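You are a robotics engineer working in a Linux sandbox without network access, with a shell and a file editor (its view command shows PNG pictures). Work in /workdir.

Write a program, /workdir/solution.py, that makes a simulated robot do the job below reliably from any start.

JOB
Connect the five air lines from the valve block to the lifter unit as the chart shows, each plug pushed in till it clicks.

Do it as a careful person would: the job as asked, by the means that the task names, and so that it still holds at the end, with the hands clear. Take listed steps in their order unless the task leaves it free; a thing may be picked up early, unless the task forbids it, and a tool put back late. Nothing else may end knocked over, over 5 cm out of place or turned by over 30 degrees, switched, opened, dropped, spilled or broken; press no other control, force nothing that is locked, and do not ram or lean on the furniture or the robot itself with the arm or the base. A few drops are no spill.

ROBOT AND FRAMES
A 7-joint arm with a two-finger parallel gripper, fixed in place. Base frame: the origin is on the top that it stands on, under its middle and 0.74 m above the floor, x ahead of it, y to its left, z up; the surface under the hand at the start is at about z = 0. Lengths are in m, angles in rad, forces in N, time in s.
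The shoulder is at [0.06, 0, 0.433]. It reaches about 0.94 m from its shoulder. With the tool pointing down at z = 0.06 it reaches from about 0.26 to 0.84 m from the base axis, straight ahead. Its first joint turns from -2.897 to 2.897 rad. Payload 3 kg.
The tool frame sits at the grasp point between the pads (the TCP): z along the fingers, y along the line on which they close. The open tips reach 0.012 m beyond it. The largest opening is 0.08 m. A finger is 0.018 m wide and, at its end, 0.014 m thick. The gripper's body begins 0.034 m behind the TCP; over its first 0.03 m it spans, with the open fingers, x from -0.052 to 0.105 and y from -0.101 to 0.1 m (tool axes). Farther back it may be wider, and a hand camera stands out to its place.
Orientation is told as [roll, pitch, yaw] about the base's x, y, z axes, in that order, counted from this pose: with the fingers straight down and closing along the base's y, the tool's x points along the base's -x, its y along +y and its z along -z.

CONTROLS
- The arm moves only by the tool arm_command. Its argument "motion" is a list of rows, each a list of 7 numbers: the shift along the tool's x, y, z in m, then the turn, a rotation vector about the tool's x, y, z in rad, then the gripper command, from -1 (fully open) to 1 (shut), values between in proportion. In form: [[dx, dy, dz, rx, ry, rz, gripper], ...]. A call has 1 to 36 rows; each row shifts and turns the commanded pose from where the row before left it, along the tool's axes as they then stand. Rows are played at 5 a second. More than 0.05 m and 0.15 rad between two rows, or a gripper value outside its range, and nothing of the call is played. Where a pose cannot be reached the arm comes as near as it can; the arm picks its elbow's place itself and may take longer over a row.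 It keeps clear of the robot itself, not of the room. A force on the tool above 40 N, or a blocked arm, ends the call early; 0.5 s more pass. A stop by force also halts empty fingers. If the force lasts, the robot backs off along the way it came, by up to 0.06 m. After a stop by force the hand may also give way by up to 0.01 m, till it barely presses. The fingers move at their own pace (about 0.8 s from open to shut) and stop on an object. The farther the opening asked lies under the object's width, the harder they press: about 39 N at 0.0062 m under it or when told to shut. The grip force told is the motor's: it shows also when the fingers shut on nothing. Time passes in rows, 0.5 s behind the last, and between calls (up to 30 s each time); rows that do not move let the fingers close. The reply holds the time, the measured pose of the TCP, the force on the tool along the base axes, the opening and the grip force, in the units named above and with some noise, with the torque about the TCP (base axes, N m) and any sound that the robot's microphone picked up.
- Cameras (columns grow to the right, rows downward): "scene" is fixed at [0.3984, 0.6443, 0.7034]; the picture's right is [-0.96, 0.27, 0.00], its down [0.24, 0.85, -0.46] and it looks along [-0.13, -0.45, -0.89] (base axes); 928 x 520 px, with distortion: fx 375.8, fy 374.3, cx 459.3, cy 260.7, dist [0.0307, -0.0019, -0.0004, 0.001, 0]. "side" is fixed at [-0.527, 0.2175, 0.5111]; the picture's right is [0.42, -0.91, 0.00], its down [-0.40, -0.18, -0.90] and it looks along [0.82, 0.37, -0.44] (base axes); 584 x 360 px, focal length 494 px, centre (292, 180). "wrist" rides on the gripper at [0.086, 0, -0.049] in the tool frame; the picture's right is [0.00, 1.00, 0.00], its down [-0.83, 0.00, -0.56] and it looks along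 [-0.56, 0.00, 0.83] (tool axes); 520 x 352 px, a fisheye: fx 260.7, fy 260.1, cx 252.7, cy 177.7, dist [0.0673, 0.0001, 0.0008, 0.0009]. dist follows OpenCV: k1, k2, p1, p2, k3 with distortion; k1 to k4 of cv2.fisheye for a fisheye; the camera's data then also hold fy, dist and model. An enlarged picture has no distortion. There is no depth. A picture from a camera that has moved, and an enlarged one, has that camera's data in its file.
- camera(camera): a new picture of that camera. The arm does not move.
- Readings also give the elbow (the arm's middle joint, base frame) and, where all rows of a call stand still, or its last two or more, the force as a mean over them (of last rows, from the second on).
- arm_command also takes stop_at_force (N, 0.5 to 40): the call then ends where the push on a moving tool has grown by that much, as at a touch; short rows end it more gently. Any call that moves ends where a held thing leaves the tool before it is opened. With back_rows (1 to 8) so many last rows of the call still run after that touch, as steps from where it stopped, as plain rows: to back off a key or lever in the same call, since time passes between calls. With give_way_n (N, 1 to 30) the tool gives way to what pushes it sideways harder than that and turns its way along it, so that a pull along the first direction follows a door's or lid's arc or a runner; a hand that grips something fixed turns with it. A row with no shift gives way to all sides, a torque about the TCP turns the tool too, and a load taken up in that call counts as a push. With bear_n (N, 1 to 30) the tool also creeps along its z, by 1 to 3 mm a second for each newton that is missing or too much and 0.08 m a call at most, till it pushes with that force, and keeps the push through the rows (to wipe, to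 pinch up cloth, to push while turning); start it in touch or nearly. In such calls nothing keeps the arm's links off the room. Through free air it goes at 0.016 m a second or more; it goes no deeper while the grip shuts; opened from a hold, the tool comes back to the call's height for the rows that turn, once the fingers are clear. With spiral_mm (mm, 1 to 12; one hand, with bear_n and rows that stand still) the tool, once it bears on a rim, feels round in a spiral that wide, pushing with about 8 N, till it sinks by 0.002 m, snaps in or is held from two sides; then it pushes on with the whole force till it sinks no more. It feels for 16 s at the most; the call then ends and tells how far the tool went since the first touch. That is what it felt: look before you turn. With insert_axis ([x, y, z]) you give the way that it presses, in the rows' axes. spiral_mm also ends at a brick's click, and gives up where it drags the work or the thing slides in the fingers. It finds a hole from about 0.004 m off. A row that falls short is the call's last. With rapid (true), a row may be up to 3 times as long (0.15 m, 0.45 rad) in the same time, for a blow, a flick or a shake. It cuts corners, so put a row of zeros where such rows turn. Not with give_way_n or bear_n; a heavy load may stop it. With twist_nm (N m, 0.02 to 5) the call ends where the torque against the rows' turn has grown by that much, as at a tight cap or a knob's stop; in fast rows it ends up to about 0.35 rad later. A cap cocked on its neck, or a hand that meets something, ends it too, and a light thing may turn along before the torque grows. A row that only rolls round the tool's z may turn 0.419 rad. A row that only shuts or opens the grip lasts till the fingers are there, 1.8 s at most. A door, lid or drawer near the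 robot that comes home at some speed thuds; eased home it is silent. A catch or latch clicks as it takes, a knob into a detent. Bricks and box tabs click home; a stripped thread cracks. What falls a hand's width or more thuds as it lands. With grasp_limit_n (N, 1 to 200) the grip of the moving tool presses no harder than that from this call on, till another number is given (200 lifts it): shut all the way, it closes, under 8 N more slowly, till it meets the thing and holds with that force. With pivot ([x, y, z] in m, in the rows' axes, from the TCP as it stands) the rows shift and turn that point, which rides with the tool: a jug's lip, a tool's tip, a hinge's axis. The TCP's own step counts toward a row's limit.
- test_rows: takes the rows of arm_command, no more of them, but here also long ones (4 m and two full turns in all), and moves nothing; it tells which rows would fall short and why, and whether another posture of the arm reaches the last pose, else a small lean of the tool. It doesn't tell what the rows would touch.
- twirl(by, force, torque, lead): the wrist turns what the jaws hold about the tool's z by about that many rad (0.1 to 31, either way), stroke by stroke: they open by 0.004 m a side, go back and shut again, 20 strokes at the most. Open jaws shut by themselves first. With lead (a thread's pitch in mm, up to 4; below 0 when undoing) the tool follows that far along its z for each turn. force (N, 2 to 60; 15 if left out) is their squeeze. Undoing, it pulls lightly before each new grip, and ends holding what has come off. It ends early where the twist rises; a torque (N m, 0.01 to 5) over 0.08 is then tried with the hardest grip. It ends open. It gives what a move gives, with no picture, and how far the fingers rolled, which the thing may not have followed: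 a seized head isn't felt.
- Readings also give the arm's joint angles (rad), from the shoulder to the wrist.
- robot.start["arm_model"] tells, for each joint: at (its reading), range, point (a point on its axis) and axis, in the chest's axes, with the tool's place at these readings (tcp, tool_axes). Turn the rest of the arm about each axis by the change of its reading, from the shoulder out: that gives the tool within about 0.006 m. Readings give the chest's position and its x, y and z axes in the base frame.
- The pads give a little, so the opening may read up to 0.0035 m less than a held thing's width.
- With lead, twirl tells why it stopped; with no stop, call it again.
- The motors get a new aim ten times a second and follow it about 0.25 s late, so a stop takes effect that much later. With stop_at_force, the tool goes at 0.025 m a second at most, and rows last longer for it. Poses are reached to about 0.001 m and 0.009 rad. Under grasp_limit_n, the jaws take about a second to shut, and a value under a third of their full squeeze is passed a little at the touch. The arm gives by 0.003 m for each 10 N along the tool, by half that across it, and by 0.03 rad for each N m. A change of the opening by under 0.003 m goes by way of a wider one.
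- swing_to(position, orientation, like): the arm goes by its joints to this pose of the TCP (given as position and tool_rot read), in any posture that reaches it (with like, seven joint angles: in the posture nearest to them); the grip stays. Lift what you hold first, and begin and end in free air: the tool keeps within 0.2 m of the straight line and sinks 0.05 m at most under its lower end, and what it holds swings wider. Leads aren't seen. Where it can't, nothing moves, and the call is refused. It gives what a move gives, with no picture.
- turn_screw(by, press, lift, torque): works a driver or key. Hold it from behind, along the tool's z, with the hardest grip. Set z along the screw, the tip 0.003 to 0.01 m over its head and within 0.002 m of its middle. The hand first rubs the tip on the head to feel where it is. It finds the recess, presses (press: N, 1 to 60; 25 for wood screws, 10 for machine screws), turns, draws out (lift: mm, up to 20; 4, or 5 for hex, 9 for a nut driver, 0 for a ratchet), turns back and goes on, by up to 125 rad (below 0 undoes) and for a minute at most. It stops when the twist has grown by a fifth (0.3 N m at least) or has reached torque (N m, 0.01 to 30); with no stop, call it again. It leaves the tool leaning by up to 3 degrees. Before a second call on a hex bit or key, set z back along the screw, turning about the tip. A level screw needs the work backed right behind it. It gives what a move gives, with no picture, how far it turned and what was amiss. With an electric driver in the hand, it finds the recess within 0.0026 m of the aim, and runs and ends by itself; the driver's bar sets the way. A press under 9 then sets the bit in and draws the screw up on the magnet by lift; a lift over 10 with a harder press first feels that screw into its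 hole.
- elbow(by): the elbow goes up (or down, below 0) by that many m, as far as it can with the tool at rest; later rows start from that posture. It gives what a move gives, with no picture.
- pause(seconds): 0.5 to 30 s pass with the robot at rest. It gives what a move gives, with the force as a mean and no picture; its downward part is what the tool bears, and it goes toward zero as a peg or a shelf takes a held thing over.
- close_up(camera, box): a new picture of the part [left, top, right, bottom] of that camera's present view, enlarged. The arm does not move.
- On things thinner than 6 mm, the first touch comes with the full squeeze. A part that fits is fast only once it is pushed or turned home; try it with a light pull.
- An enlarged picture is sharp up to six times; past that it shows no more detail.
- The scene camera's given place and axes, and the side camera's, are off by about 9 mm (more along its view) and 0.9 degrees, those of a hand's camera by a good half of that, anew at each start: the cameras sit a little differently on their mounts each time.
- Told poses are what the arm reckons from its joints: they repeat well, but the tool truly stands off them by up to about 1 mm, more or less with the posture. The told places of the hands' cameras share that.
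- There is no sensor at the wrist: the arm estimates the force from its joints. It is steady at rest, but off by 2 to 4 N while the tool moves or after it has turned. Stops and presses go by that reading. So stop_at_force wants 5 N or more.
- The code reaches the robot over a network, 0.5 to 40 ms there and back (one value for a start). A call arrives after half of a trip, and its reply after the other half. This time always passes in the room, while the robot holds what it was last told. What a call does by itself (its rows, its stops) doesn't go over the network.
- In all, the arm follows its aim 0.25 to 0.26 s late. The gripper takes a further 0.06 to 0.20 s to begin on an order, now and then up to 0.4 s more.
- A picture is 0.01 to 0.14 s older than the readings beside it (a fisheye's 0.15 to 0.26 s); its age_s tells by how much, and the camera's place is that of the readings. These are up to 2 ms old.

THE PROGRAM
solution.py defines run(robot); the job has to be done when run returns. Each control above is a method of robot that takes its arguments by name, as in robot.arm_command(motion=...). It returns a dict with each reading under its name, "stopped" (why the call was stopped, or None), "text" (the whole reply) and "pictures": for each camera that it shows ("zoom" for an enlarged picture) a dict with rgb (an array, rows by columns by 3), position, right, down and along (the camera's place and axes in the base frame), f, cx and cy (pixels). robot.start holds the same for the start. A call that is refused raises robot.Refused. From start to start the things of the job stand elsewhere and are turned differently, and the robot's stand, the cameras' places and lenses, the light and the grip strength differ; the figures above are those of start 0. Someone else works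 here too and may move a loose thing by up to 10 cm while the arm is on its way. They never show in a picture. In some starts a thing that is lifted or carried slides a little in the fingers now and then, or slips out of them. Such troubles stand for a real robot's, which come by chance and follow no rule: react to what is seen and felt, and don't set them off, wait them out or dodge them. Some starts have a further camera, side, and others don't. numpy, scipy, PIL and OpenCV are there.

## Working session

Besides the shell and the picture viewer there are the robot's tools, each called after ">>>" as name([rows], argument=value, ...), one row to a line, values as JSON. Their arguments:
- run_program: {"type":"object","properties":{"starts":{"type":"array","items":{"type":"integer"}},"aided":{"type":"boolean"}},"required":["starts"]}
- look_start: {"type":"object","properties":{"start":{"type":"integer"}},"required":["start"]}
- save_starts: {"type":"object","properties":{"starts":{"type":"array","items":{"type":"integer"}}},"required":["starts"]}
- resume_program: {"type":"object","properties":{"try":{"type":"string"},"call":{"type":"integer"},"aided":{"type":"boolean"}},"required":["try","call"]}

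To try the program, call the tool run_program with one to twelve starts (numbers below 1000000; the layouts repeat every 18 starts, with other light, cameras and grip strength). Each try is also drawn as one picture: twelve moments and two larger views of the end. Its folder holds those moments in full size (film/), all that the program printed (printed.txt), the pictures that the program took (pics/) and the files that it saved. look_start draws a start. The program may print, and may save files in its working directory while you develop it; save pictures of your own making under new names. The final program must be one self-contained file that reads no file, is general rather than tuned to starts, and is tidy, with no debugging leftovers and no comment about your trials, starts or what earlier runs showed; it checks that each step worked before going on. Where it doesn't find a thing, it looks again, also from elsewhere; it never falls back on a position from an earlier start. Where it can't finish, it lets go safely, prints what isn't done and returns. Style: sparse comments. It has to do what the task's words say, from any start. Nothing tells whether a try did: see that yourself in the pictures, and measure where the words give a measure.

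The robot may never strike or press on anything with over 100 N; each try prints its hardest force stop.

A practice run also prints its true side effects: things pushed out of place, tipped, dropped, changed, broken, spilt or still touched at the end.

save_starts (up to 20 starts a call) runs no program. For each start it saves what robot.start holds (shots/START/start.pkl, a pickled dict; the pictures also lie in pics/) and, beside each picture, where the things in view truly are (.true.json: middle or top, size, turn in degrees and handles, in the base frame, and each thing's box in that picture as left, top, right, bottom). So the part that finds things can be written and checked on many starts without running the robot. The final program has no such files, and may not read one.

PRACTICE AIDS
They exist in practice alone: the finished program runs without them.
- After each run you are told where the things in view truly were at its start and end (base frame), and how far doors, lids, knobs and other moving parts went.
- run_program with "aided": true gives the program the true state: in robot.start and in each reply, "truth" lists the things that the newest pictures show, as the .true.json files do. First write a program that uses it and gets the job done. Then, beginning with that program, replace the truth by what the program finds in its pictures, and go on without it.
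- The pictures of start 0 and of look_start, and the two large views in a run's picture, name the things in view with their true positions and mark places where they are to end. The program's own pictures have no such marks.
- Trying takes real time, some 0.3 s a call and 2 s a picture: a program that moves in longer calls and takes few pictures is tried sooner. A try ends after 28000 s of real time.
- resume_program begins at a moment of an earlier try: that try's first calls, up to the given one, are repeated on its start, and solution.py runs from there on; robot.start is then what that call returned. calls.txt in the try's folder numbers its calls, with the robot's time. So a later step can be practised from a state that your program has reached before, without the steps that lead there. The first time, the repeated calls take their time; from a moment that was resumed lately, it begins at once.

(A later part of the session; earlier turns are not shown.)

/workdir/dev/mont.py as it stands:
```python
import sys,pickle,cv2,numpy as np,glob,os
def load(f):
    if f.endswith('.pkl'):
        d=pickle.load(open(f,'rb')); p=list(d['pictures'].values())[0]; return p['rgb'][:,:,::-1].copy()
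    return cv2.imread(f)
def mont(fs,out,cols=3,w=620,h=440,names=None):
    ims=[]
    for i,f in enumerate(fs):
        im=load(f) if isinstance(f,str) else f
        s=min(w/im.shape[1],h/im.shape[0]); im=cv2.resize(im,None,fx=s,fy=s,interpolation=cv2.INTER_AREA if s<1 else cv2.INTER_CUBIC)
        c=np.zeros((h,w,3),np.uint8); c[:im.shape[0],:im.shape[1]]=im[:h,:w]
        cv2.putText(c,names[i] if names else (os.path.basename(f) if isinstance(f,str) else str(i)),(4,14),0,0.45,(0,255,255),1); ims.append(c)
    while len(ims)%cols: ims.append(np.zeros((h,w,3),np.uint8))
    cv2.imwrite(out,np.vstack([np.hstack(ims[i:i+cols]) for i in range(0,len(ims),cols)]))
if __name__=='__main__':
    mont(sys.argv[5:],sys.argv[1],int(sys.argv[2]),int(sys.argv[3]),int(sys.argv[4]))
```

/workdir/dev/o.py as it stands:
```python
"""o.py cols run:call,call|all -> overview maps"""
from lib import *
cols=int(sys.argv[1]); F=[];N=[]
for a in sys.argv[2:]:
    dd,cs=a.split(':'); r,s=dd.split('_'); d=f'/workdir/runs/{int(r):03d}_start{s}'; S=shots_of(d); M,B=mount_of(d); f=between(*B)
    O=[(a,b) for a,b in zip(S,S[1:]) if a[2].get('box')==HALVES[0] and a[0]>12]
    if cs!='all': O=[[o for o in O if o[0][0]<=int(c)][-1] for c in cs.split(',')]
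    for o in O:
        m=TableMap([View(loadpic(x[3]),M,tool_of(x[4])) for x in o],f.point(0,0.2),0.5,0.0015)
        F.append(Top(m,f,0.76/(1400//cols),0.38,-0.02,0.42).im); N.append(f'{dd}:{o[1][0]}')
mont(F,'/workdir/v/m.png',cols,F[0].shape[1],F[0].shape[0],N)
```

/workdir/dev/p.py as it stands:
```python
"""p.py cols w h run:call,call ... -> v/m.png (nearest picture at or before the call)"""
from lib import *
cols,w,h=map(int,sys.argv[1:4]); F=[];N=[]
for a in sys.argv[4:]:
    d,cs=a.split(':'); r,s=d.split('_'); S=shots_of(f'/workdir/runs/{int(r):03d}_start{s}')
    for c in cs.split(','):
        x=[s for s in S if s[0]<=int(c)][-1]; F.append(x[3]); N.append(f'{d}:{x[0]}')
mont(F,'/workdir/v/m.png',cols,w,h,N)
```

View /workdir/v/m.png

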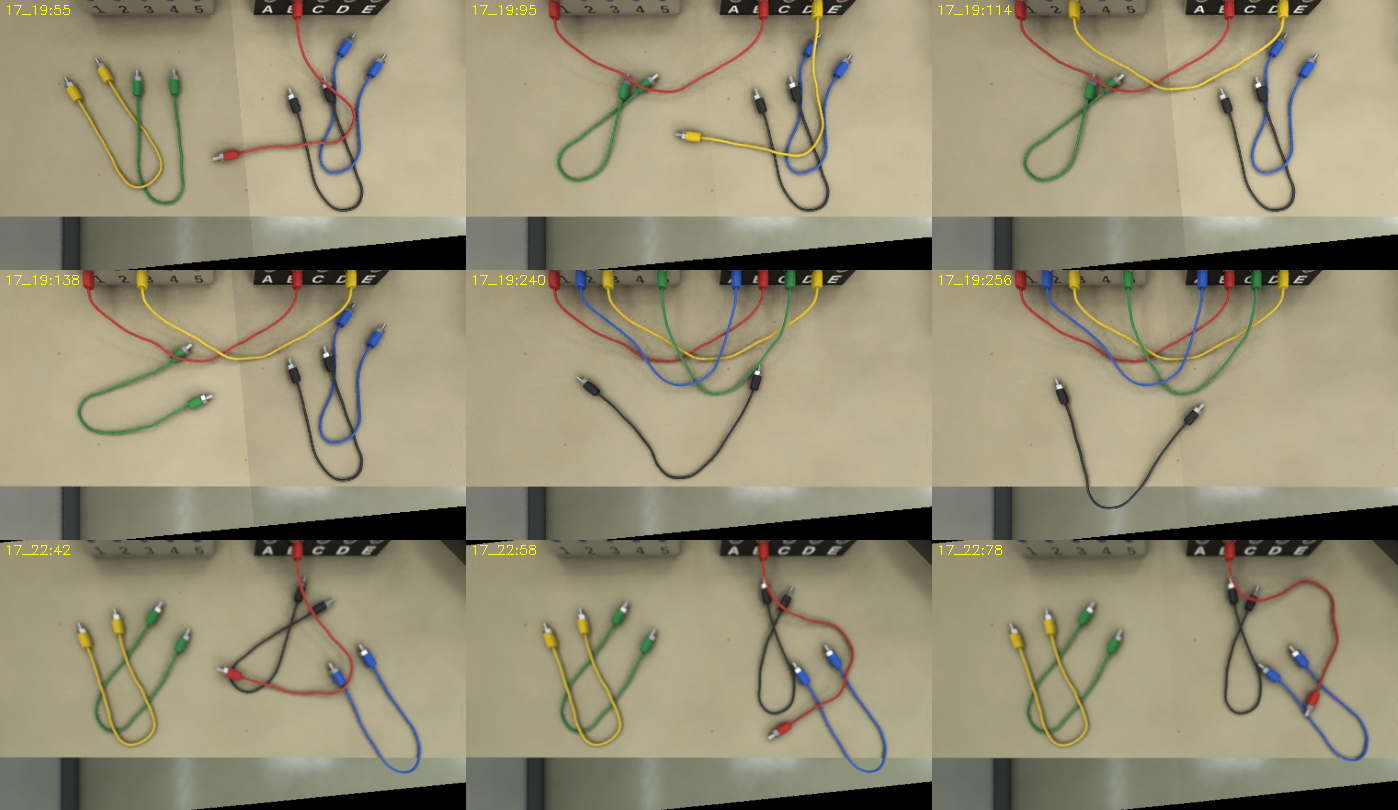

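>>> run_program(starts=[18,23,25,26,27,29,30,31,34,35,39,40])

```text
start 18: the program ran to its end; ended at 418 s after 264 calls; force stops 0; side effects: none; picture: runs/018_start18/film.png
truly, at the start (base frame, m): red air line middle [0.128, 0.663, 0.003]; red plug middle [0.233, 0.606, 0.008], turned -133.0 degrees; red plug middle [0.193, 0.562, 0.008], turned -133.0 degrees; blue air line middle [0.01, 0.408, 0.003]; blue plug middle [0.107, 0.338, 0.008], turned -140.0 degrees; blue plug middle [0.061, 0.3, 0.008], turned -140.0 degrees; yellow air line middle [0.234, 0.724, 0.005]; yellow plug middle [0.347, 0.681, 0.007], turned -128.0 degrees; yellow plug middle [0.315, 0.641, 0.007], turned -121.0 degrees; black air line middle [0.089, 0.512, 0.003]; black plug middle [0.208, 0.491, 0.008], turned -114.0 degrees; black plug middle [0.183, 0.437, 0.008], turned -114.0 degrees; green air line middle [0.283, 0.672, 0.003]; green plug middle [0.384, 0.605, 0.008], turned -139.0 degrees; green plug middle [0.338, 0.567, 0.008], turned -134.0 degrees; air line chart middle [0.473, 0.311, 0.133], turned -126.0 degrees
truly, at the end (base frame, m): red air line middle [0.257, 0.533, 0.025]; red plug middle [0.425, 0.586, 0.042], turned -135.0 degrees; red plug middle [0.206, 0.367, 0.042], turned -135.0 degrees; blue air line middle [0.243, 0.546, 0.022]; blue plug middle [0.397, 0.558, 0.042], turned -135.0 degrees; blue plug middle [0.234, 0.395, 0.043], turned -135.0 degrees; yellow air line middle [0.203, 0.475, 0.021]; yellow plug middle [0.368, 0.53, 0.042], turned -135.0 degrees; yellow plug middle [0.149, 0.31, 0.042], turned -135.0 degrees; black air line middle [0.175, 0.447, 0.02]; black plug middle [0.34, 0.501, 0.042],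 turned -135.0 degrees; black plug middle [0.121, 0.282, 0.042], turned -135.0 degrees; green air line middle [0.17, 0.48, 0.019]; green plug middle [0.311, 0.473, 0.042], turned -134.0 degrees; green plug middle [0.177, 0.339, 0.042], turned -135.0 degrees; air line chart middle [0.473, 0.311, 0.133], turned -126.0 degrees
All five air lines are connected.

start 23: the program ran to its end; ended at 494 s after 292 calls; force stops 0; side effects: none; picture: runs/018_start23/film.png
truly, at the start (base frame, m): red air line middle [0.511, 0.347, 0.003]; red plug middle [0.57, 0.242, 0.008], turned -165.0 degrees; red plug middle [0.512, 0.227, 0.008], turned -165.0 degrees; blue air line middle [0.343, 0.258, 0.003]; blue plug middle [0.375, 0.143, 0.008], turned -179.0 degrees; blue plug middle [0.315, 0.142, 0.008], turned -179.0 degrees; yellow air line middle [0.722, 0.277, 0.003]; yellow plug middle [0.808, 0.194, 0.008], turned -148.0 degrees; yellow plug middle [0.757, 0.163, 0.008], turned -148.0 degrees; black air line middle [0.418, 0.318, 0.003]; black plug middle [0.451, 0.203, 0.008], turned -179.0 degrees; black plug middle [0.391, 0.202, 0.008], turned -179.0 degrees; green air line middle [0.617, 0.34, 0.003]; green plug middle [0.68, 0.238, 0.008], turned -163.0 degrees; green plug middle [0.623, 0.221, 0.008], turned -163.0 degrees
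truly, at the end (base frame, m): red air line middle [0.611, 0.182, 0.023]; red plug middle [0.455, 0.114, 0.042], turned 180.0 degrees; red plug middle [0.765, 0.114, 0.042], turned 13.0 degrees; blue air line middle [0.608, 0.214, 0.021]; blue plug middle [0.725, 0.114, 0.042], turned -180.0 degrees; blue plug middle [0.495, 0.114, 0.042], turned 180.0 degrees; yellow air line middle [0.53, 0.194, 0.025]; yellow plug middle [0.685, 0.114, 0.042], turned -180.0 degrees; yellow plug middle [0.375, 0.114, 0.042], turned 180.0 degrees; black air line middle [0.489, 0.194, 0.027]; black plug middle [0.645, 0.114, 0.042], turned -179.0 degrees; black plug middle [0.335, 0.114, 0.042], turned -180.0 degrees; green air line middle [0.51, 0.218, 0.017]; green plug middle [0.605, 0.114, 0.042], turned -179.0 degrees; green plug middle [0.415, 0.114, 0.042], turned 180.0 degrees; air line chart middle [0.449, -0.135, 0.133], turned -173.0 degrees
All five air lines are connected.

start 25: the program ran to its end; ended at 500 s after 275 calls; force stops 0; side effects: none; picture: runs/018_start25/film.png
truly, at the start (base frame, m): red air line middle [0.436, 0.312, 0.003]; red plug middle [0.52, 0.225, 0.008], turned -150.0 degrees; red plug middle [0.468, 0.196, 0.008], turned -150.0 degrees; blue air line middle [0.315, 0.294, 0.003]; blue plug middle [0.323, 0.169, 0.008], turned 156.0 degrees; blue plug middle [0.268, 0.193, 0.008], turned 156.0 degrees; yellow air line middle [0.769, 0.212, 0.003]; yellow plug middle [0.837, 0.113, 0.008], turned -160.0 degrees; yellow plug middle [0.781, 0.093, 0.008], turned -160.0 degrees; black air line middle [0.382, 0.366, 0.004]; black plug middle [0.411, 0.25, 0.007], turned -179.0 degrees; black plug middle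 [0.353, 0.25, 0.008], turned 180.0 degrees; green air line middle [0.57, 0.335, 0.003]; green plug middle [0.651, 0.246, 0.008], turned -153.0 degrees; green plug middle [0.597, 0.218, 0.008], turned -153.0 degrees; air line chart middle [0.471, -0.129, 0.133], turned 180.0 degrees
truly, at the end (base frame, m): red air line middle [0.557, 0.196, 0.027]; red plug middle [0.715, 0.114, 0.042], turned -180.0 degrees; red plug middle [0.405, 0.114, 0.042], turned 180.0 degrees; blue air line middle [0.551, 0.212, 0.019]; blue plug middle [0.675, 0.114, 0.042], turned -180.0 degrees; blue plug middle [0.445, 0.114, 0.042], turned 180.0 degrees; yellow air line middle [0.479, 0.194, 0.025]; yellow plug middle [0.635, 0.114, 0.042], turned -180.0 degrees; yellow plug middle [0.325, 0.114, 0.042], turned 180.0 degrees; black air line middle [0.44, 0.194, 0.025]; black plug middle [0.595, 0.114, 0.042], turned -180.0 degrees; black plug middle [0.285, 0.114, 0.042], turned -180.0 degrees; green air line middle [0.457, 0.218, 0.016]; green plug middle [0.555, 0.114, 0.042], turned -180.0 degrees; green plug middle [0.365, 0.114, 0.042], turned 180.0 degrees; air line chart middle [0.471, -0.129, 0.133], turned 180.0 degrees
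All five air lines are connected.

start 26: the program ran to its end; ended at 559 s after 340 calls; force stops 0; side effects: none; picture: runs/018_start26/film.png
truly, at the start (base frame, m): red air line middle [0.562, 0.394, 0.003]; red plug middle [0.57, 0.274, 0.008], turned 170.0 degrees; red plug middle [0.512, 0.285, 0.008], turned 170.0 degrees; blue air line middle [0.357, 0.428, 0.003]; blue plug middle [0.392, 0.313, 0.008], turned -177.0 degrees; blue plug middle [0.333, 0.31, 0.008], turned -177.0 degrees; yellow air line middle [0.785, 0.322, 0.004]; yellow plug middle [0.848, 0.221, 0.008], turned -161.0 degrees; yellow plug middle [0.792, 0.201, 0.007], turned -170.0 degrees; black air line middle [0.48, 0.296, 0.003]; black plug middle [0.566, 0.206, 0.008], turned -177.0 degrees; black plug middle [0.506, 0.203, 0.008], turned -177.0 degrees; green air line middle [0.701, 0.378, 0.005]; green plug middle [0.685, 0.263, 0.007], turned 155.0 degrees; green plug middle [0.629, 0.28, 0.007], turned 162.0 degrees; air line chart middle [0.467, -0.073, 0.133], turned 176.0 degrees
truly, at the end (base frame, m): red air line middle [0.611, 0.234, 0.025]; red plug middle [0.455, 0.164, 0.042], turned 180.0 degrees; red plug middle [0.765, 0.164, 0.042], turned 179.0 degrees; blue air line middle [0.607, 0.264, 0.022]; blue plug middle [0.725, 0.164, 0.043], turned -179.0 degrees; blue plug middle [0.495, 0.164, 0.042], turned -180.0 degrees; yellow air line middle [0.531, 0.245, 0.028]; yellow plug middle [0.685, 0.164, 0.042], turned -180.0 degrees; yellow plug middle [0.375, 0.164, 0.042], turned 180.0 degrees; black air line middle [0.485, 0.231, 0.023]; black plug middle [0.645, 0.164, 0.042], turned -179.0 degrees; black plug middle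 [0.335, 0.164, 0.042], turned 180.0 degrees; green air line middle [0.512, 0.269, 0.019]; green plug middle [0.605, 0.164, 0.042], turned -179.0 degrees; green plug middle [0.415, 0.164, 0.042], turned 179.0 degrees; air line chart middle [0.467, -0.073, 0.133], turned 176.0 degrees
All five air lines are connected.

start 27: the program ran to its end; ended at 465 s after 261 calls; force stops 0; side effects: none; picture: runs/018_start27/film.png
truly, at the start (base frame, m): red air line middle [0.533, 0.478, 0.003]; red plug middle [0.592, 0.374, 0.008], turned -165.0 degrees; red plug middle [0.535, 0.358, 0.008], turned -165.0 degrees; blue air line middle [0.33, 0.393, 0.003]; blue plug middle [0.284, 0.283, 0.008], turned 143.0 degrees; blue plug middle [0.236, 0.319, 0.008], turned 143.0 degrees; yellow air line middle [0.74, 0.381, 0.003]; yellow plug middle [0.788, 0.271, 0.008], turned -171.0 degrees; yellow plug middle [0.729, 0.261, 0.008], turned -171.0 degrees; black air line middle [0.412, 0.445, 0.005]; black plug middle [0.444, 0.329, 0.008], turned -177.0 degrees; black plug middle [0.39, 0.329, 0.007], turned 179.0 degrees; green air line middle [0.538, 0.389, 0.007]; green plug middle [0.55, 0.269, 0.008], turned 168.0 degrees; green plug middle [0.492, 0.281, 0.008], turned 168.0 degrees; air line chart middle [0.463, -0.024, 0.133], turned 177.0 degrees
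truly, at the end (base frame, m): red air line middle [0.558, 0.295, 0.023]; red plug middle [0.715, 0.214, 0.042], turned -179.0 degrees; red plug middle [0.405, 0.214, 0.042], turned 180.0 degrees; blue air line middle [0.556, 0.314, 0.022]; blue plug middle [0.675, 0.214, 0.042], turned -179.0 degrees; blue plug middle [0.445, 0.214, 0.042], turned -180.0 degrees; yellow air line middle [0.479, 0.295, 0.027]; yellow plug middle [0.635, 0.214, 0.042], turned -180.0 degrees; yellow plug middle [0.325, 0.214, 0.042], turned -180.0 degrees; black air line middle [0.44, 0.292, 0.02]; black plug middle [0.595, 0.214, 0.042], turned -180.0 degrees; black plug middle [0.285, 0.214, 0.042], turned 180.0 degrees; green air line middle [0.457, 0.318, 0.017]; green plug middle [0.555, 0.214, 0.042], turned -179.0 degrees; green plug middle [0.365, 0.214, 0.042], turned 180.0 degrees; air line chart middle [0.463, -0.024, 0.133], turned 177.0 degrees
All five air lines are connected.

start 29: the program ran to its end; ended at 458 s after 261 calls; force stops 0; side effects: none; picture: runs/018_start29/film.png
truly, at the start (base frame, m): red air line middle [0.468, 0.392, 0.004]; red plug middle [0.528, 0.308, 0.008], turned -172.0 degrees; red plug middle [0.471, 0.257, 0.007], turned -166.0 degrees; blue air line middle [0.343, 0.474, 0.003]; blue plug middle [0.309, 0.36, 0.008], turned 149.0 degrees; blue plug middle [0.257, 0.391, 0.008], turned 149.0 degrees; yellow air line middle [0.683, 0.443, 0.004]; yellow plug middle [0.737, 0.336, 0.008], turned -168.0 degrees; yellow plug middle [0.677, 0.324, 0.008], turned -167.0 degrees; black air line middle [0.445, 0.446, 0.003]; black plug middle [0.497, 0.338, 0.008], turned -163.0 degrees; black plug middle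 [0.439, 0.327, 0.008], turned -170.0 degrees; green air line middle [0.626, 0.388, 0.004]; green plug middle [0.631, 0.269, 0.008], turned 167.0 degrees; green plug middle [0.572, 0.281, 0.008], turned 167.0 degrees
truly, at the end (base frame, m): red air line middle [0.559, 0.293, 0.021]; red plug middle [0.715, 0.214, 0.042], turned -179.0 degrees; red plug middle [0.405, 0.214, 0.042], turned 180.0 degrees; blue air line middle [0.557, 0.314, 0.021]; blue plug middle [0.675, 0.214, 0.042], turned -179.0 degrees; blue plug middle [0.445, 0.214, 0.042], turned -179.0 degrees; yellow air line middle [0.479, 0.294, 0.025]; yellow plug middle [0.635, 0.214, 0.042], turned -179.0 degrees; yellow plug middle [0.325, 0.214, 0.042], turned 180.0 degrees; black air line middle [0.44, 0.292, 0.02]; black plug middle [0.595, 0.214, 0.042], turned -180.0 degrees; black plug middle [0.285, 0.214, 0.042], turned 180.0 degrees; green air line middle [0.458, 0.318, 0.017]; green plug middle [0.555, 0.214, 0.042], turned 180.0 degrees; green plug middle [0.365, 0.214, 0.042], turned -180.0 degrees; air line chart middle [0.567, -0.008, 0.133], turned -178.0 degrees
All five air lines are connected.

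start 30: the program ran to its end; ended at 400 s after 252 calls; force stops 0; side effects: none; picture: runs/018_start30/film.png
truly, at the start (base frame, m): red air line middle [0.362, 0.369, 0.003]; red plug middle [0.477, 0.334, 0.008], turned -121.0 degrees; red plug middle [0.446, 0.283, 0.008], turned -121.0 degrees; blue air line middle [0.252, 0.36, 0.005]; blue plug middle [0.344, 0.284, 0.008], turned -144.0 degrees; blue plug middle [0.297, 0.248, 0.007], turned -147.0 degrees; yellow air line middle [0.59, 0.566, 0.003]; yellow plug middle [0.647, 0.46, 0.008], turned -166.0 degrees; yellow plug middle [0.589, 0.446, 0.008], turned -166.0 degrees; black air line middle [0.297, 0.277, 0.003]; black plug middle [0.394, 0.206, 0.008], turned -141.0 degrees; black plug middle [0.347, 0.169, 0.008], turned -141.0 degrees; green air line middle [0.478, 0.505, 0.003]; green plug middle [0.547, 0.408, 0.008], turned -159.0 degrees; green plug middle [0.491, 0.386, 0.008], turned -159.0 degrees
truly, at the end (base frame, m): red air line middle [0.511, 0.351, 0.026]; red plug middle [0.672, 0.41, 0.042], turned 44.0 degrees; red plug middle [0.453, 0.19, 0.042], turned -135.0 degrees; blue air line middle [0.49, 0.37, 0.025]; blue plug middle [0.481, 0.219, 0.042], turned 45.0 degrees; blue plug middle [0.644, 0.381, 0.042], turned 45.0 degrees; yellow air line middle [0.449, 0.3, 0.027]; yellow plug middle [0.616, 0.353, 0.042], turned -135.0 degrees; yellow plug middle [0.397, 0.134, 0.042], turned -135.0 degrees; black air line middle [0.422, 0.271, 0.023]; black plug middle [0.587, 0.325, 0.042], turned -135.0 degrees; black plug middle [0.368, 0.106, 0.042], turned -135.0 degrees; green air line middle [0.419, 0.304, 0.018]; green plug middle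 [0.559, 0.296, 0.042], turned -135.0 degrees; green plug middle [0.425, 0.162, 0.042], turned -135.0 degrees; air line chart middle [0.574, 0.023, 0.133], turned -136.0 degrees
All five air lines are connected.

start 31: the program ran to its end; ended at 453 s after 269 calls; force stops 0; side effects: none; picture: runs/018_start31/film.png
truly, at the start (base frame, m): red air line middle [0.361, 0.473, 0.003]; red plug middle [0.474, 0.434, 0.008], turned -124.0 degrees; red plug middle [0.441, 0.384, 0.008], turned -124.0 degrees; blue air line middle [0.205, 0.21, 0.003]; blue plug middle [0.318, 0.168, 0.008], turned -124.0 degrees; blue plug middle [0.284, 0.119, 0.008], turned -124.0 degrees; yellow air line middle [0.555, 0.514, 0.003]; yellow plug middle [0.675, 0.51, 0.008], turned -107.0 degrees; yellow plug middle [0.658, 0.452, 0.008], turned -107.0 degrees; black air line middle [0.399, 0.349, 0.003]; black plug middle [0.48, 0.255, 0.008], turned -164.0 degrees; black plug middle [0.422, 0.238, 0.008], turned -164.0 degrees; green air line middle [0.444, 0.422, 0.006]; green plug middle [0.542, 0.354, 0.008], turned -141.0 degrees; green plug middle [0.495, 0.316, 0.008], turned -141.0 degrees; air line chart middle [0.761, 0.147, 0.133], turned -130.0 degrees
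truly, at the end (base frame, m): red air line middle [0.504, 0.356, 0.025]; red plug middle [0.672, 0.41, 0.042], turned -135.0 degrees; red plug middle [0.453, 0.19, 0.042], turned -135.0 degrees; blue air line middle [0.498, 0.373, 0.023]; blue plug middle [0.481, 0.219, 0.042], turned -135.0 degrees; blue plug middle [0.644, 0.381, 0.042], turned 45.0 degrees; yellow air line middle [0.448, 0.297, 0.026]; yellow plug middle [0.616, 0.353, 0.042], turned 47.0 degrees; yellow plug middle [0.397, 0.134, 0.042], turned -135.0 degrees; black air line middle [0.422, 0.27, 0.02]; black plug middle [0.587, 0.325, 0.042], turned -134.0 degrees; black plug middle [0.368, 0.106, 0.042], turned -136.0 degrees; green air line middle [0.418, 0.303, 0.017]; green plug middle [0.559, 0.296, 0.042], turned -135.0 degrees; green plug middle [0.425, 0.162, 0.042], turned -135.0 degrees; air line chart middle [0.761, 0.147, 0.133], turned -130.0 degrees
All five air lines are connected.

start 34: the program ran to its end; ended at 430 s after 280 calls; force stops 0; side effects: none; picture: runs/018_start34/film.png
truly, at the start (base frame, m): red air line middle [0.553, 0.324, 0.003]; red plug middle [0.593, 0.21, 0.008], turned -175.0 degrees; red plug middle [0.533, 0.205, 0.008], turned -175.0 degrees; blue air line middle [0.372, 0.353, 0.003]; blue plug middle [0.394, 0.236, 0.008], turned 176.0 degrees; blue plug middle [0.335, 0.24, 0.008], turned 176.0 degrees; yellow air line middle [0.732, 0.297, 0.003]; yellow plug middle [0.781, 0.188, 0.008], turned -171.0 degrees; yellow plug middle [0.722, 0.178, 0.008], turned -171.0 degrees; black air line middle [0.482, 0.225, 0.003]; black plug middle [0.489, 0.106, 0.008], turned 169.0 degrees; black plug middle [0.43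, 0.117, 0.008], turned 169.0 degrees; green air line middle [0.655, 0.221, 0.003]; green plug middle [0.681, 0.104, 0.008], turned 178.0 degrees; green plug middle [0.621, 0.106, 0.008], turned 178.0 degrees
truly, at the end (base frame, m): red air line middle [0.609, 0.143, 0.021]; red plug middle [0.765, 0.064, 0.042], turned -179.0 degrees; red plug middle [0.455, 0.064, 0.042], turned 179.0 degrees; blue air line middle [0.615, 0.16, 0.025]; blue plug middle [0.495, 0.064, 0.042], turned 180.0 degrees; blue plug middle [0.725, 0.064, 0.042], turned 0.0 degrees; yellow air line middle [0.531, 0.145, 0.028]; yellow plug middle [0.685, 0.064, 0.042], turned -180.0 degrees; yellow plug middle [0.375, 0.064, 0.042], turned -180.0 degrees; black air line middle [0.49, 0.142, 0.019]; black plug middle [0.645, 0.064, 0.042], turned -180.0 degrees; black plug middle [0.335, 0.064, 0.042], turned 180.0 degrees; green air line middle [0.516, 0.166, 0.026]; green plug middle [0.415, 0.064, 0.042], turned -180.0 degrees; green plug middle [0.605, 0.064, 0.042], turned 1.0 degrees; air line chart middle [0.517, -0.205, 0.133], turned 177.0 degrees
All five air lines are connected.

start 35: the program ran to its end; ended at 463 s after 299 calls; force stops 0; side effects: none; picture: runs/018_start35/film.png
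truly, at the start (base frame, m): red air line middle [0.609, 0.451, 0.003]; red plug middle [0.583, 0.334, 0.008], turned 153.0 degrees; red plug middle [0.53, 0.361, 0.008], turned 153.0 degrees; blue air line middle [0.356, 0.497, 0.003]; blue plug middle [0.39, 0.382, 0.008], turned -178.0 degrees; blue plug middle [0.33, 0.381, 0.008], turned -178.0 degrees; yellow air line middle [0.79, 0.255, 0.003]; yellow plug middle [0.882, 0.179, 0.008], turned -144.0 degrees; yellow plug middle [0.834, 0.143, 0.008], turned -148.0 degrees; black air line middle [0.412, 0.379, 0.003]; black plug middle [0.491, 0.289, 0.008], turned -153.0 degrees; black plug middle [0.438, 0.262, 0.008], turned -153.0 degrees; green air line middle [0.734, 0.393, 0.003]; green plug middle [0.775, 0.28, 0.008], turned -175.0 degrees; green plug middle [0.715, 0.275, 0.008], turned -175.0 degrees
truly, at the end (base frame, m): red air line middle [0.61, 0.293, 0.021]; red plug middle [0.765, 0.214, 0.042], turned -179.0 degrees; red plug middle [0.455, 0.214, 0.042], turned 180.0 degrees; blue air line middle [0.609, 0.314, 0.02]; blue plug middle [0.725, 0.214, 0.042], turned -179.0 degrees; blue plug middle [0.495, 0.214, 0.042], turned 180.0 degrees; yellow air line middle [0.53, 0.292, 0.036]; yellow plug middle [0.375, 0.214, 0.042], turned -180.0 degrees; yellow plug middle [0.685, 0.214, 0.042], turned 0.0 degrees; black air line middle [0.489, 0.292, 0.022]; black plug middle [0.645, 0.214, 0.042], turned -180.0 degrees; black plug middle [0.335, 0.214, 0.042], turned -180.0 degrees; green air line middle [0.516, 0.316, 0.024]; green plug middle [0.415, 0.214, 0.042], turned -180.0 degrees; green plug middle [0.605, 0.214, 0.042], turned 1.0 degrees; air line chart middle [0.639,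 -0.031, 0.133], turned 179.0 degrees
All five air lines are connected.

start 39: the program ran to its end; ended at 374 s after 237 calls; force stops 0; side effects: none; picture: runs/018_start39/film.png
truly, at the start (base frame, m): red air line middle [0.544, 0.328, 0.003]; red plug middle [0.587, 0.216, 0.008], turned -173.0 degrees; red plug middle [0.527, 0.209, 0.008], turned -173.0 degrees; blue air line middle [0.329, 0.388, 0.003]; blue plug middle [0.364, 0.274, 0.008], turned -177.0 degrees; blue plug middle [0.305, 0.271, 0.008], turned -177.0 degrees; yellow air line middle [0.773, 0.301, 0.003]; yellow plug middle [0.829, 0.195, 0.008], turned -166.0 degrees; yellow plug middle [0.771, 0.181, 0.008], turned -166.0 degrees; black air line middle [0.456, 0.373, 0.003]; black plug middle [0.48, 0.255, 0.008], turned 177.0 degrees; black plug middle [0.42, 0.258, 0.008], turned 177.0 degrees; green air line middle [0.65, 0.302, 0.003]; green plug middle [0.693, 0.19, 0.008], turned -174.0 degrees; green plug middle [0.633, 0.183, 0.008], turned -174.0 degrees
truly, at the end (base frame, m): red air line middle [0.609, 0.193, 0.02]; red plug middle [0.765, 0.114, 0.042], turned -179.0 degrees; red plug middle [0.455, 0.114, 0.042], turned 180.0 degrees; blue air line middle [0.607, 0.214, 0.021]; blue plug middle [0.725, 0.114, 0.042], turned -180.0 degrees; blue plug middle [0.495, 0.114, 0.042], turned 180.0 degrees; yellow air line middle [0.53, 0.194, 0.025]; yellow plug middle [0.685, 0.114, 0.042], turned -180.0 degrees; yellow plug middle [0.375, 0.114, 0.042], turned 180.0 degrees; black air line middle [0.49, 0.192, 0.02]; black plug middle [0.645, 0.114, 0.042], turned -180.0 degrees; black plug middle [0.335, 0.114, 0.042], turned 180.0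 degrees; green air line middle [0.51, 0.218, 0.017]; green plug middle [0.605, 0.114, 0.042], turned 180.0 degrees; green plug middle [0.415, 0.114, 0.042], turned 180.0 degrees; air line chart middle [0.448, -0.134, 0.133], turned 175.0 degrees
All five air lines are connected.

start 40: the program ran to its end; ended at 476 s after 286 calls; force stops 0; side effects: none; picture: runs/018_start40/film.png
truly, at the start (base frame, m): red air line middle [0.124, 0.569, 0.005]; red plug middle [0.232, 0.511, 0.007], turned -132.0 degrees; red plug middle [0.188, 0.471, 0.007], turned -131.0 degrees; blue air line middle [-0.096, 0.449, 0.003]; blue plug middle [0.024, 0.451, 0.008], turned -104.0 degrees; blue plug middle [0.01, 0.393, 0.008], turned -104.0 degrees; yellow air line middle [0.243, 0.72, 0.006]; yellow plug middle [0.358, 0.696, 0.007], turned -114.0 degrees; yellow plug middle [0.335, 0.641, 0.007], turned -123.0 degrees; black air line middle [0.086, 0.498, 0.004]; black plug middle [0.176, 0.426, 0.007], turned -144.0 degrees; black plug middle [0.136, 0.386, 0.008], turned -142.0 degrees; green air line middle [0.246, 0.7, 0.003]; green plug middle [0.301, 0.587, 0.008], turned -167.0 degrees; green plug middle [0.237, 0.586, 0.008], turned -163.0 degrees; air line chart middle [0.464, 0.286, 0.133], turned -139.0 degrees
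truly, at the end (base frame, m): red air line middle [0.259, 0.532, 0.019]; red plug middle [0.425, 0.586, 0.042], turned -134.0 degrees; red plug middle [0.206, 0.367, 0.042], turned -135.0 degrees; blue air line middle [0.242, 0.546, 0.021]; blue plug middle [0.397, 0.558, 0.042], turned -135.0 degrees; blue plug middle [0.234, 0.395, 0.042], turned -135.0 degrees; yellow air line middle [0.202, 0.475, 0.021]; yellow plug middle [0.368, 0.53, 0.042], turned -134.0 degrees; yellow plug middle [0.149, 0.311, 0.042], turned -135.0 degrees; black air line middle [0.175, 0.445, 0.02]; black plug middle [0.34, 0.501, 0.042], turned -134.0 degrees; black plug middle [0.121, 0.282, 0.042], turned -135.0 degrees; green air line middle [0.17, 0.48, 0.019]; green plug middle [0.312, 0.473, 0.042], turned -134.0 degrees; green plug middle [0.177, 0.339, 0.042], turned -135.0 degrees; air line chart middle [0.464, 0.286, 0.133], turned -139.0 degrees
All five air lines are connected.
```

```bash
cd /workdir && python dev/s.py 18 | sed 's/[0-9]*:[a-z][a-z][a-z][A-E1-5] ok /. /g; s/real s.*//'
```

```text
== 18 <kygrb> . . . . 108:greC B(plug) ~gre . 144:gre5 B(plug) ~gre^ . . . . . END 418s 
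== 23 <gyrbk> . <gybkr> . <rbky> 62:redB B(line) ~red <bkyr> 75:bluA B(plug) ~blu <ybkr> . . <rbk> 131:redB **142:red it sits badly in the fingers** [144: 5: F changed by as much as was asked] . . . 211:blu2 [223:the tool went since the first touch: [0.0004, -0.0038, -0.0016] |  3: ] **223:NO CLICK** ok . 256:bla4 B(plug) ~bla^ . END 494s 
== 25 <gbykr> . . 61:bluA [76:the tool went since the first touch: [0.0002, -0.0049, 0.0016]] **76:NO CLICK** [80:the tool went since the first touch: [0.0008, -0.0052, 0.003]] **80:NO CLICK** ok . 111:yelD B(reached) ~yel . . . 185:bla4 B(plug) ~bla^ . 220:redB B(line) ~red . . END 500s 
== 26 <kgyrb> . 42:bla4 **51:black it sits badly in the fingers** 59:bla4 B(reached) ~bla 72:bla4 B(reached) ~bla **79:black did not shut on it** 85:bla4 B(reached) B(reached) ~bla . . . <ryb> 157:redB B(line) ~red^ 171:redB B(line) ~red . . 225:yelD B(plug) ~yel . . 281:bluA B(plug) ~blu^ . . END 559s 
== 27 <kgryb> . . 63:greC B(line) ~gre . 99:gre5 B(plug) ~gre^ . . . 174:yelD [187:the tool went since the first touch: [0.0005, -0.0022, -0.003] |  3: i] **187:NO CLICK** ok . . . END 465s 
== 29 <rkgyb> . . . . 103:greC B(line) ~gre . . 158:yelD B(plug) ~yel^ . 195:yel3 [206:the tool went since the first touch: [0.0002, -0.0047, -0.0003] |  3: ] **206:NO CLICK** ok . . END 458s 
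== 30 <rkgyb> . . . 82:bla4 B(plug) ~bla^ . . . <by> 158:bluA B(line) ~blu <yb> . . . . END 400s 
== 31 <kygrb> . 42:bla4 B(plug) ~bla . <gyrb> 77:greC B(plug) ~gre^ . . . . 173:redB B(plug) ~red . . 228:bluA B(reached) ok . END 453s 
== 34 <kgyrb> . . 61:greC B(plug) ~gre <rgyb> . . 116:greC B(plug) ~gre . . . . 211:bluA [218: 7: the held thing left the tool] **218:blue it slipped out of the fingers** 223:bluA B(plug) ~blu^ . . END 430s 
== 35 M <rbkgy> . M . M . M . M M M . M M M . M M M 186:greC B(plug) ok M . M 236:yelD B(reached) ~yel M M M . . END 463s 
== 39 <rkgyb> . . . . 102:greC B(line) ~gre . . . . . . END 374s 
== 40 <rkygb> . M M . 69:blaE B(plug) ~bla^ 85:blaE B(reached) ~bla^ [90: 6: F changed by as much as was asked] **90:black do not get down beside it** 95:blaE **111:black it sits badly in the fingers** . . . . . . . . END 476s 
```

```bash
cd /workdir && for s in 23 25 27 29; do grep -h -B3 -A3 "NO CLICK" runs/018_start$s/log.txt | grep "grip\|pushed\|took" | cut -c1-120; echo; done; cd dev; python p.py 5 280 280 18_23:221,225 18_25:74,78,82 18_27:185,189 18_29:204,208 18_40:111
```

```text
[221 358s] grip [ 1.5 -1.3 -1.3] -0.2925 0.5313  port [ 0.3 -0.   0.3] roll 0
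[223 368s] pushed [-0.2  2.3 -1.4] [-0.6  6.9  1.8]
[225 370s] grip [ 1.1 -0.9 -2. ] -2.644 0.5328  port [0.4 0.  0. ] roll 0
[227 376s] pushed [-0.1 -0.6  0.1] [-2.5  9.1  1.3]

[74 127s] grip [-0.4  2.4 -2.3] -0.1095 0.553  port [ 0.1  0.  -0.1] roll 0
[76 147s] pushed [-0.2  0.9  1.8] [ 2.1 10.  -4.6]
[78 149s] grip [-3.2  2.5 -1.2] 3.713 0.5501  port [-0.1 -0.   0.1] roll 0
[80 169s] pushed [-0.9  1.4  2.7] [ 2.5 10.4 -5. ]
[82 171s] grip [-4.9  2.3 -0.8] 6.041 0.509  port [-0.1  0.   0.3] roll 0
[84 178s] pushed [-0.2 -5.4  0.2] [ 3.1 15.4 -3.8]

[185 327s] grip [ 3.  -2.6 -0.8] -0.1446 0.6359  port [-0.1 -0.  -0.1] roll 0
[187 336s] pushed [ 0.   2.9 -2.8] [ 0.2  7.4 -0.7]
[189 338s] grip [ 2.3 -2.6 -0.8] -3.751 0.6411  port [-0.   0.  -0.3] roll 0
[191 344s] pushed [ 0.5 -0.7 -0. ] [ 0.3 10.2 -2.5]

[204 346s] grip [-1.6  1.8 -0.3] 1.188 0.5721  port [ 0.  -0.   0.2] roll 0
[206 360s] pushed [-0.1  1.2 -0.6] [-3.4  8.5 -0.3]
[208 362s] grip [-1.5  2.1  0.2] 0.9752 0.5784  port [0.  0.  0.2] roll 0
[210 368s] pushed [-0.1 -0.6  0.6] [-2.7 10.4 -1.7]
```

View /workdir/v/m.png

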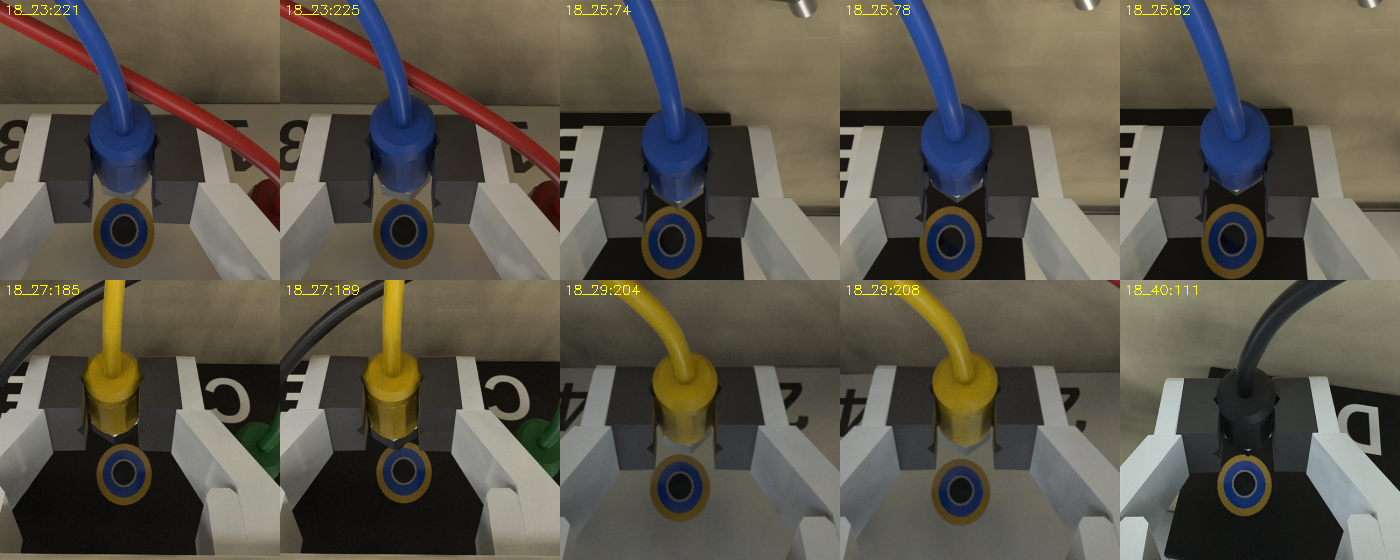

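```bash
cd /workdir/dev; python o.py 4 18_26:42,59,72,85,98 18_40:69,85,95,119 18_35:21,186,236,250 18_34:211,223,239; grep -h "^\[[5-9][0-9] " ../runs/018_start26/log.txt | grep "black\|put\|grip\|took" | cut -c1-120;  grep -h "^\[\([6-9]\|1[01]\)[0-9] " ../runs/018_start40/log.txt | grep "black\|put\|grip\|took\|grasp" | cut -c1-120
```

```text
[51 76s] grip [-4.9  0.  -1.6] -2.274 0.6156  port [ 0.3 -0.  -0.2] roll 0
[51 76s] FAILED black it sits badly in the fingers
[51 76s] put down [0.052 0.095 0.019]
[59 89s]   plug black [0.021 0.073] 71.44 0.8745 80
[59 89s] ===== order black green yellow red blue
[59 89s] connect black 4
[60 89s] shift black -1.642 [0.124 0.077] [0.02 0.  ] [63.  0.  0.] False
[65 98s] took 0.0029 1.9 -2.27 0.016
[72 106s]   plug black [0.035 0.051] 57.72 0.846 80
[72 106s] ===== order black green yellow red blue
[72 106s] connect black 4
[73 106s] shift black 0.2094 [0.127 0.154] [0.013 0.015] [80.  0.  0.] False
[79 115s] took 0 3.5 2.2 -0.019
[79 115s] FAILED black the fingers did not shut on it
[85 122s]   plug black [0.033 0.049] 54.87 0.8729 80
[85 122s] ===== order black green yellow red blue
[85 122s] connect black 4
[86 122s] shift black 0.1066 [0.122 0.136] [0.028 0.028] [54.  0.  0.] False
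[91 131s] took 0.0031 0.9 0.19 -0.084
[98 139s]   plug black [0.048 0.058] 40.24 0.8197 80
[98 139s] ===== order black green yellow red blue
[98 139s] connect black 4
[69 96s]   plug black [0.139 0.09 ] -67.12 0.843 80
[69 96s]   plug black [0.113 0.058] -26.66 0.6801 80
[69 96s] ===== order black yellow green blue
[69 96s] connect black E
[72 99s] shift black -9.931 [0.056 0.129] [-0.111 -0.047] [174. -70.   0.] True
[77 109s] took 0.0024 0.2 1.23 0.019
[85 124s]   plug black [0.037 0.122] -133.5 0.8953 78
[85 124s]   plug black [0.083 0.082] -82.77 0.7911 80
[85 124s] ===== order black yellow green blue
[85 124s] connect black E
[86 124s] shift black 0.8996 [0.013 0.096] [-0.065  0.047] [161. -70.   0.] True
[90 133s] FAILED black the fingers do not get down beside it
[95 139s]   plug black [0.037 0.122] -133.3 0.8625 77
[95 139s]   plug black [0.082 0.082] -81.11 0.7728 80
[95 139s] ===== order black yellow green blue
[95 139s] connect black E
[98 148s] grasp 1.014  cost 4.02 [262.   0.] 0.037 0.1188
[101 154s] took 0.0133 0.6063 0.33 0.318
[111 171s] grip [-7.4 -1.5  2.1] -0.6197 0.3745  port [0.3 0.  0.2] roll 0.1745
[111 171s] FAILED black it sits badly in the fingers
[111 171s] put down [0.187 0.095 0.019]
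[119 185s]   plug black [0.189 0.09 ] 42.65 0.9877 80
[119 185s]   plug black [-0.01  0.19] 86.19 0.9074 80
[119 185s] ===== order black yellow green blue
[119 185s] connect black E
```

View /workdir/v/m.png

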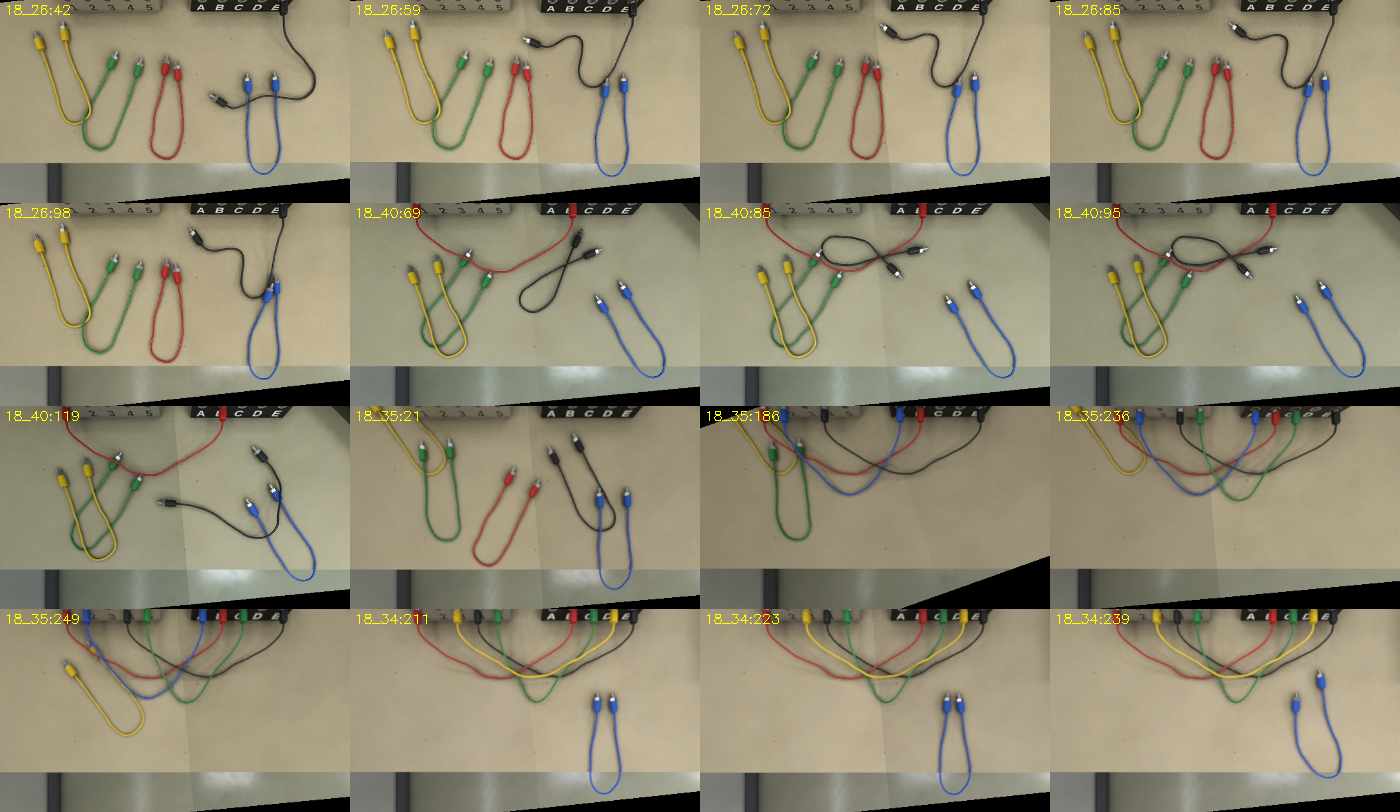

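```bash
cd /workdir; ls runs/018_start40/film | tail -5; ls runs/018_start40/pics | tail -3; cat > dev/fin.py <<'EOF'
import glob,sys,cv2
from mont import mont
F=[];N=[]
for r in sys.argv[1:]:
    for d in sorted(glob.glob(f'/workdir/runs/{int(r):03d}_start*')):
        f=sorted(glob.glob(d+'/film/*wrist*.*g'))
        if f: im=cv2.imread(f[-1]); h,w=im.shape[:2]; F.append(im[:int(h*.75),int(.08*w):int(.9*w)]); N.append(d[14:])
mont(F,'/workdir/v/m.png',5,280,174,N)
EOF
cd dev; python fin.py 17 18
```

```text
07_209s.png
08_261s.png
09_333s.png
10_395s.png
11_476s.png
323_zoom.png
325_zoom.json
325_zoom.pngTraceback (most recent call last):
  File "/workdir/dev/fin.py", line 8, in <module>
    mont(F,'/workdir/v/m.png',5,280,174,N)
    ~~~~^^^^^^^^^^^^^^^^^^^^^^^^^^^^^^^^^^
  File "/workdir/dev/mont.py", line 14, in mont
    cv2.imwrite(out,np.vstack([np.hstack(ims[i:i+cols]) for i in range(0,len(ims),cols)]))
                    ~~~~~~~~~^^^^^^^^^^^^^^^^^^^^^^^^^^^^^^^^^^^^^^^^^^^^^^^^^^^^^^^^^^^^
    return _nx.concatenate(arrs, 0, dtype=dtype, casting=casting)
           ~~~~~~~~~~~~~~~^^^^^^^^^^^^^^^^^^^^^^^^^^^^^^^^^^^^^^^
ValueError: need at least one array to concatenate
```

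```bash
cd /workdir/dev; cat > fin.py <<'EOF'
import glob,sys,cv2
from mont import mont
F=[];N=[]
for r in sys.argv[1:]:
    for d in sorted(glob.glob(f'/workdir/runs/{int(r):03d}_start*')):
        im=cv2.imread(d+'/film.png'); F.append(im[600:900,690:1200]); N.append(d[14:])
mont(F,'/workdir/v/m.png',5,280,165,N)
EOF
python fin.py 17 18
```

```text
(no output)
```

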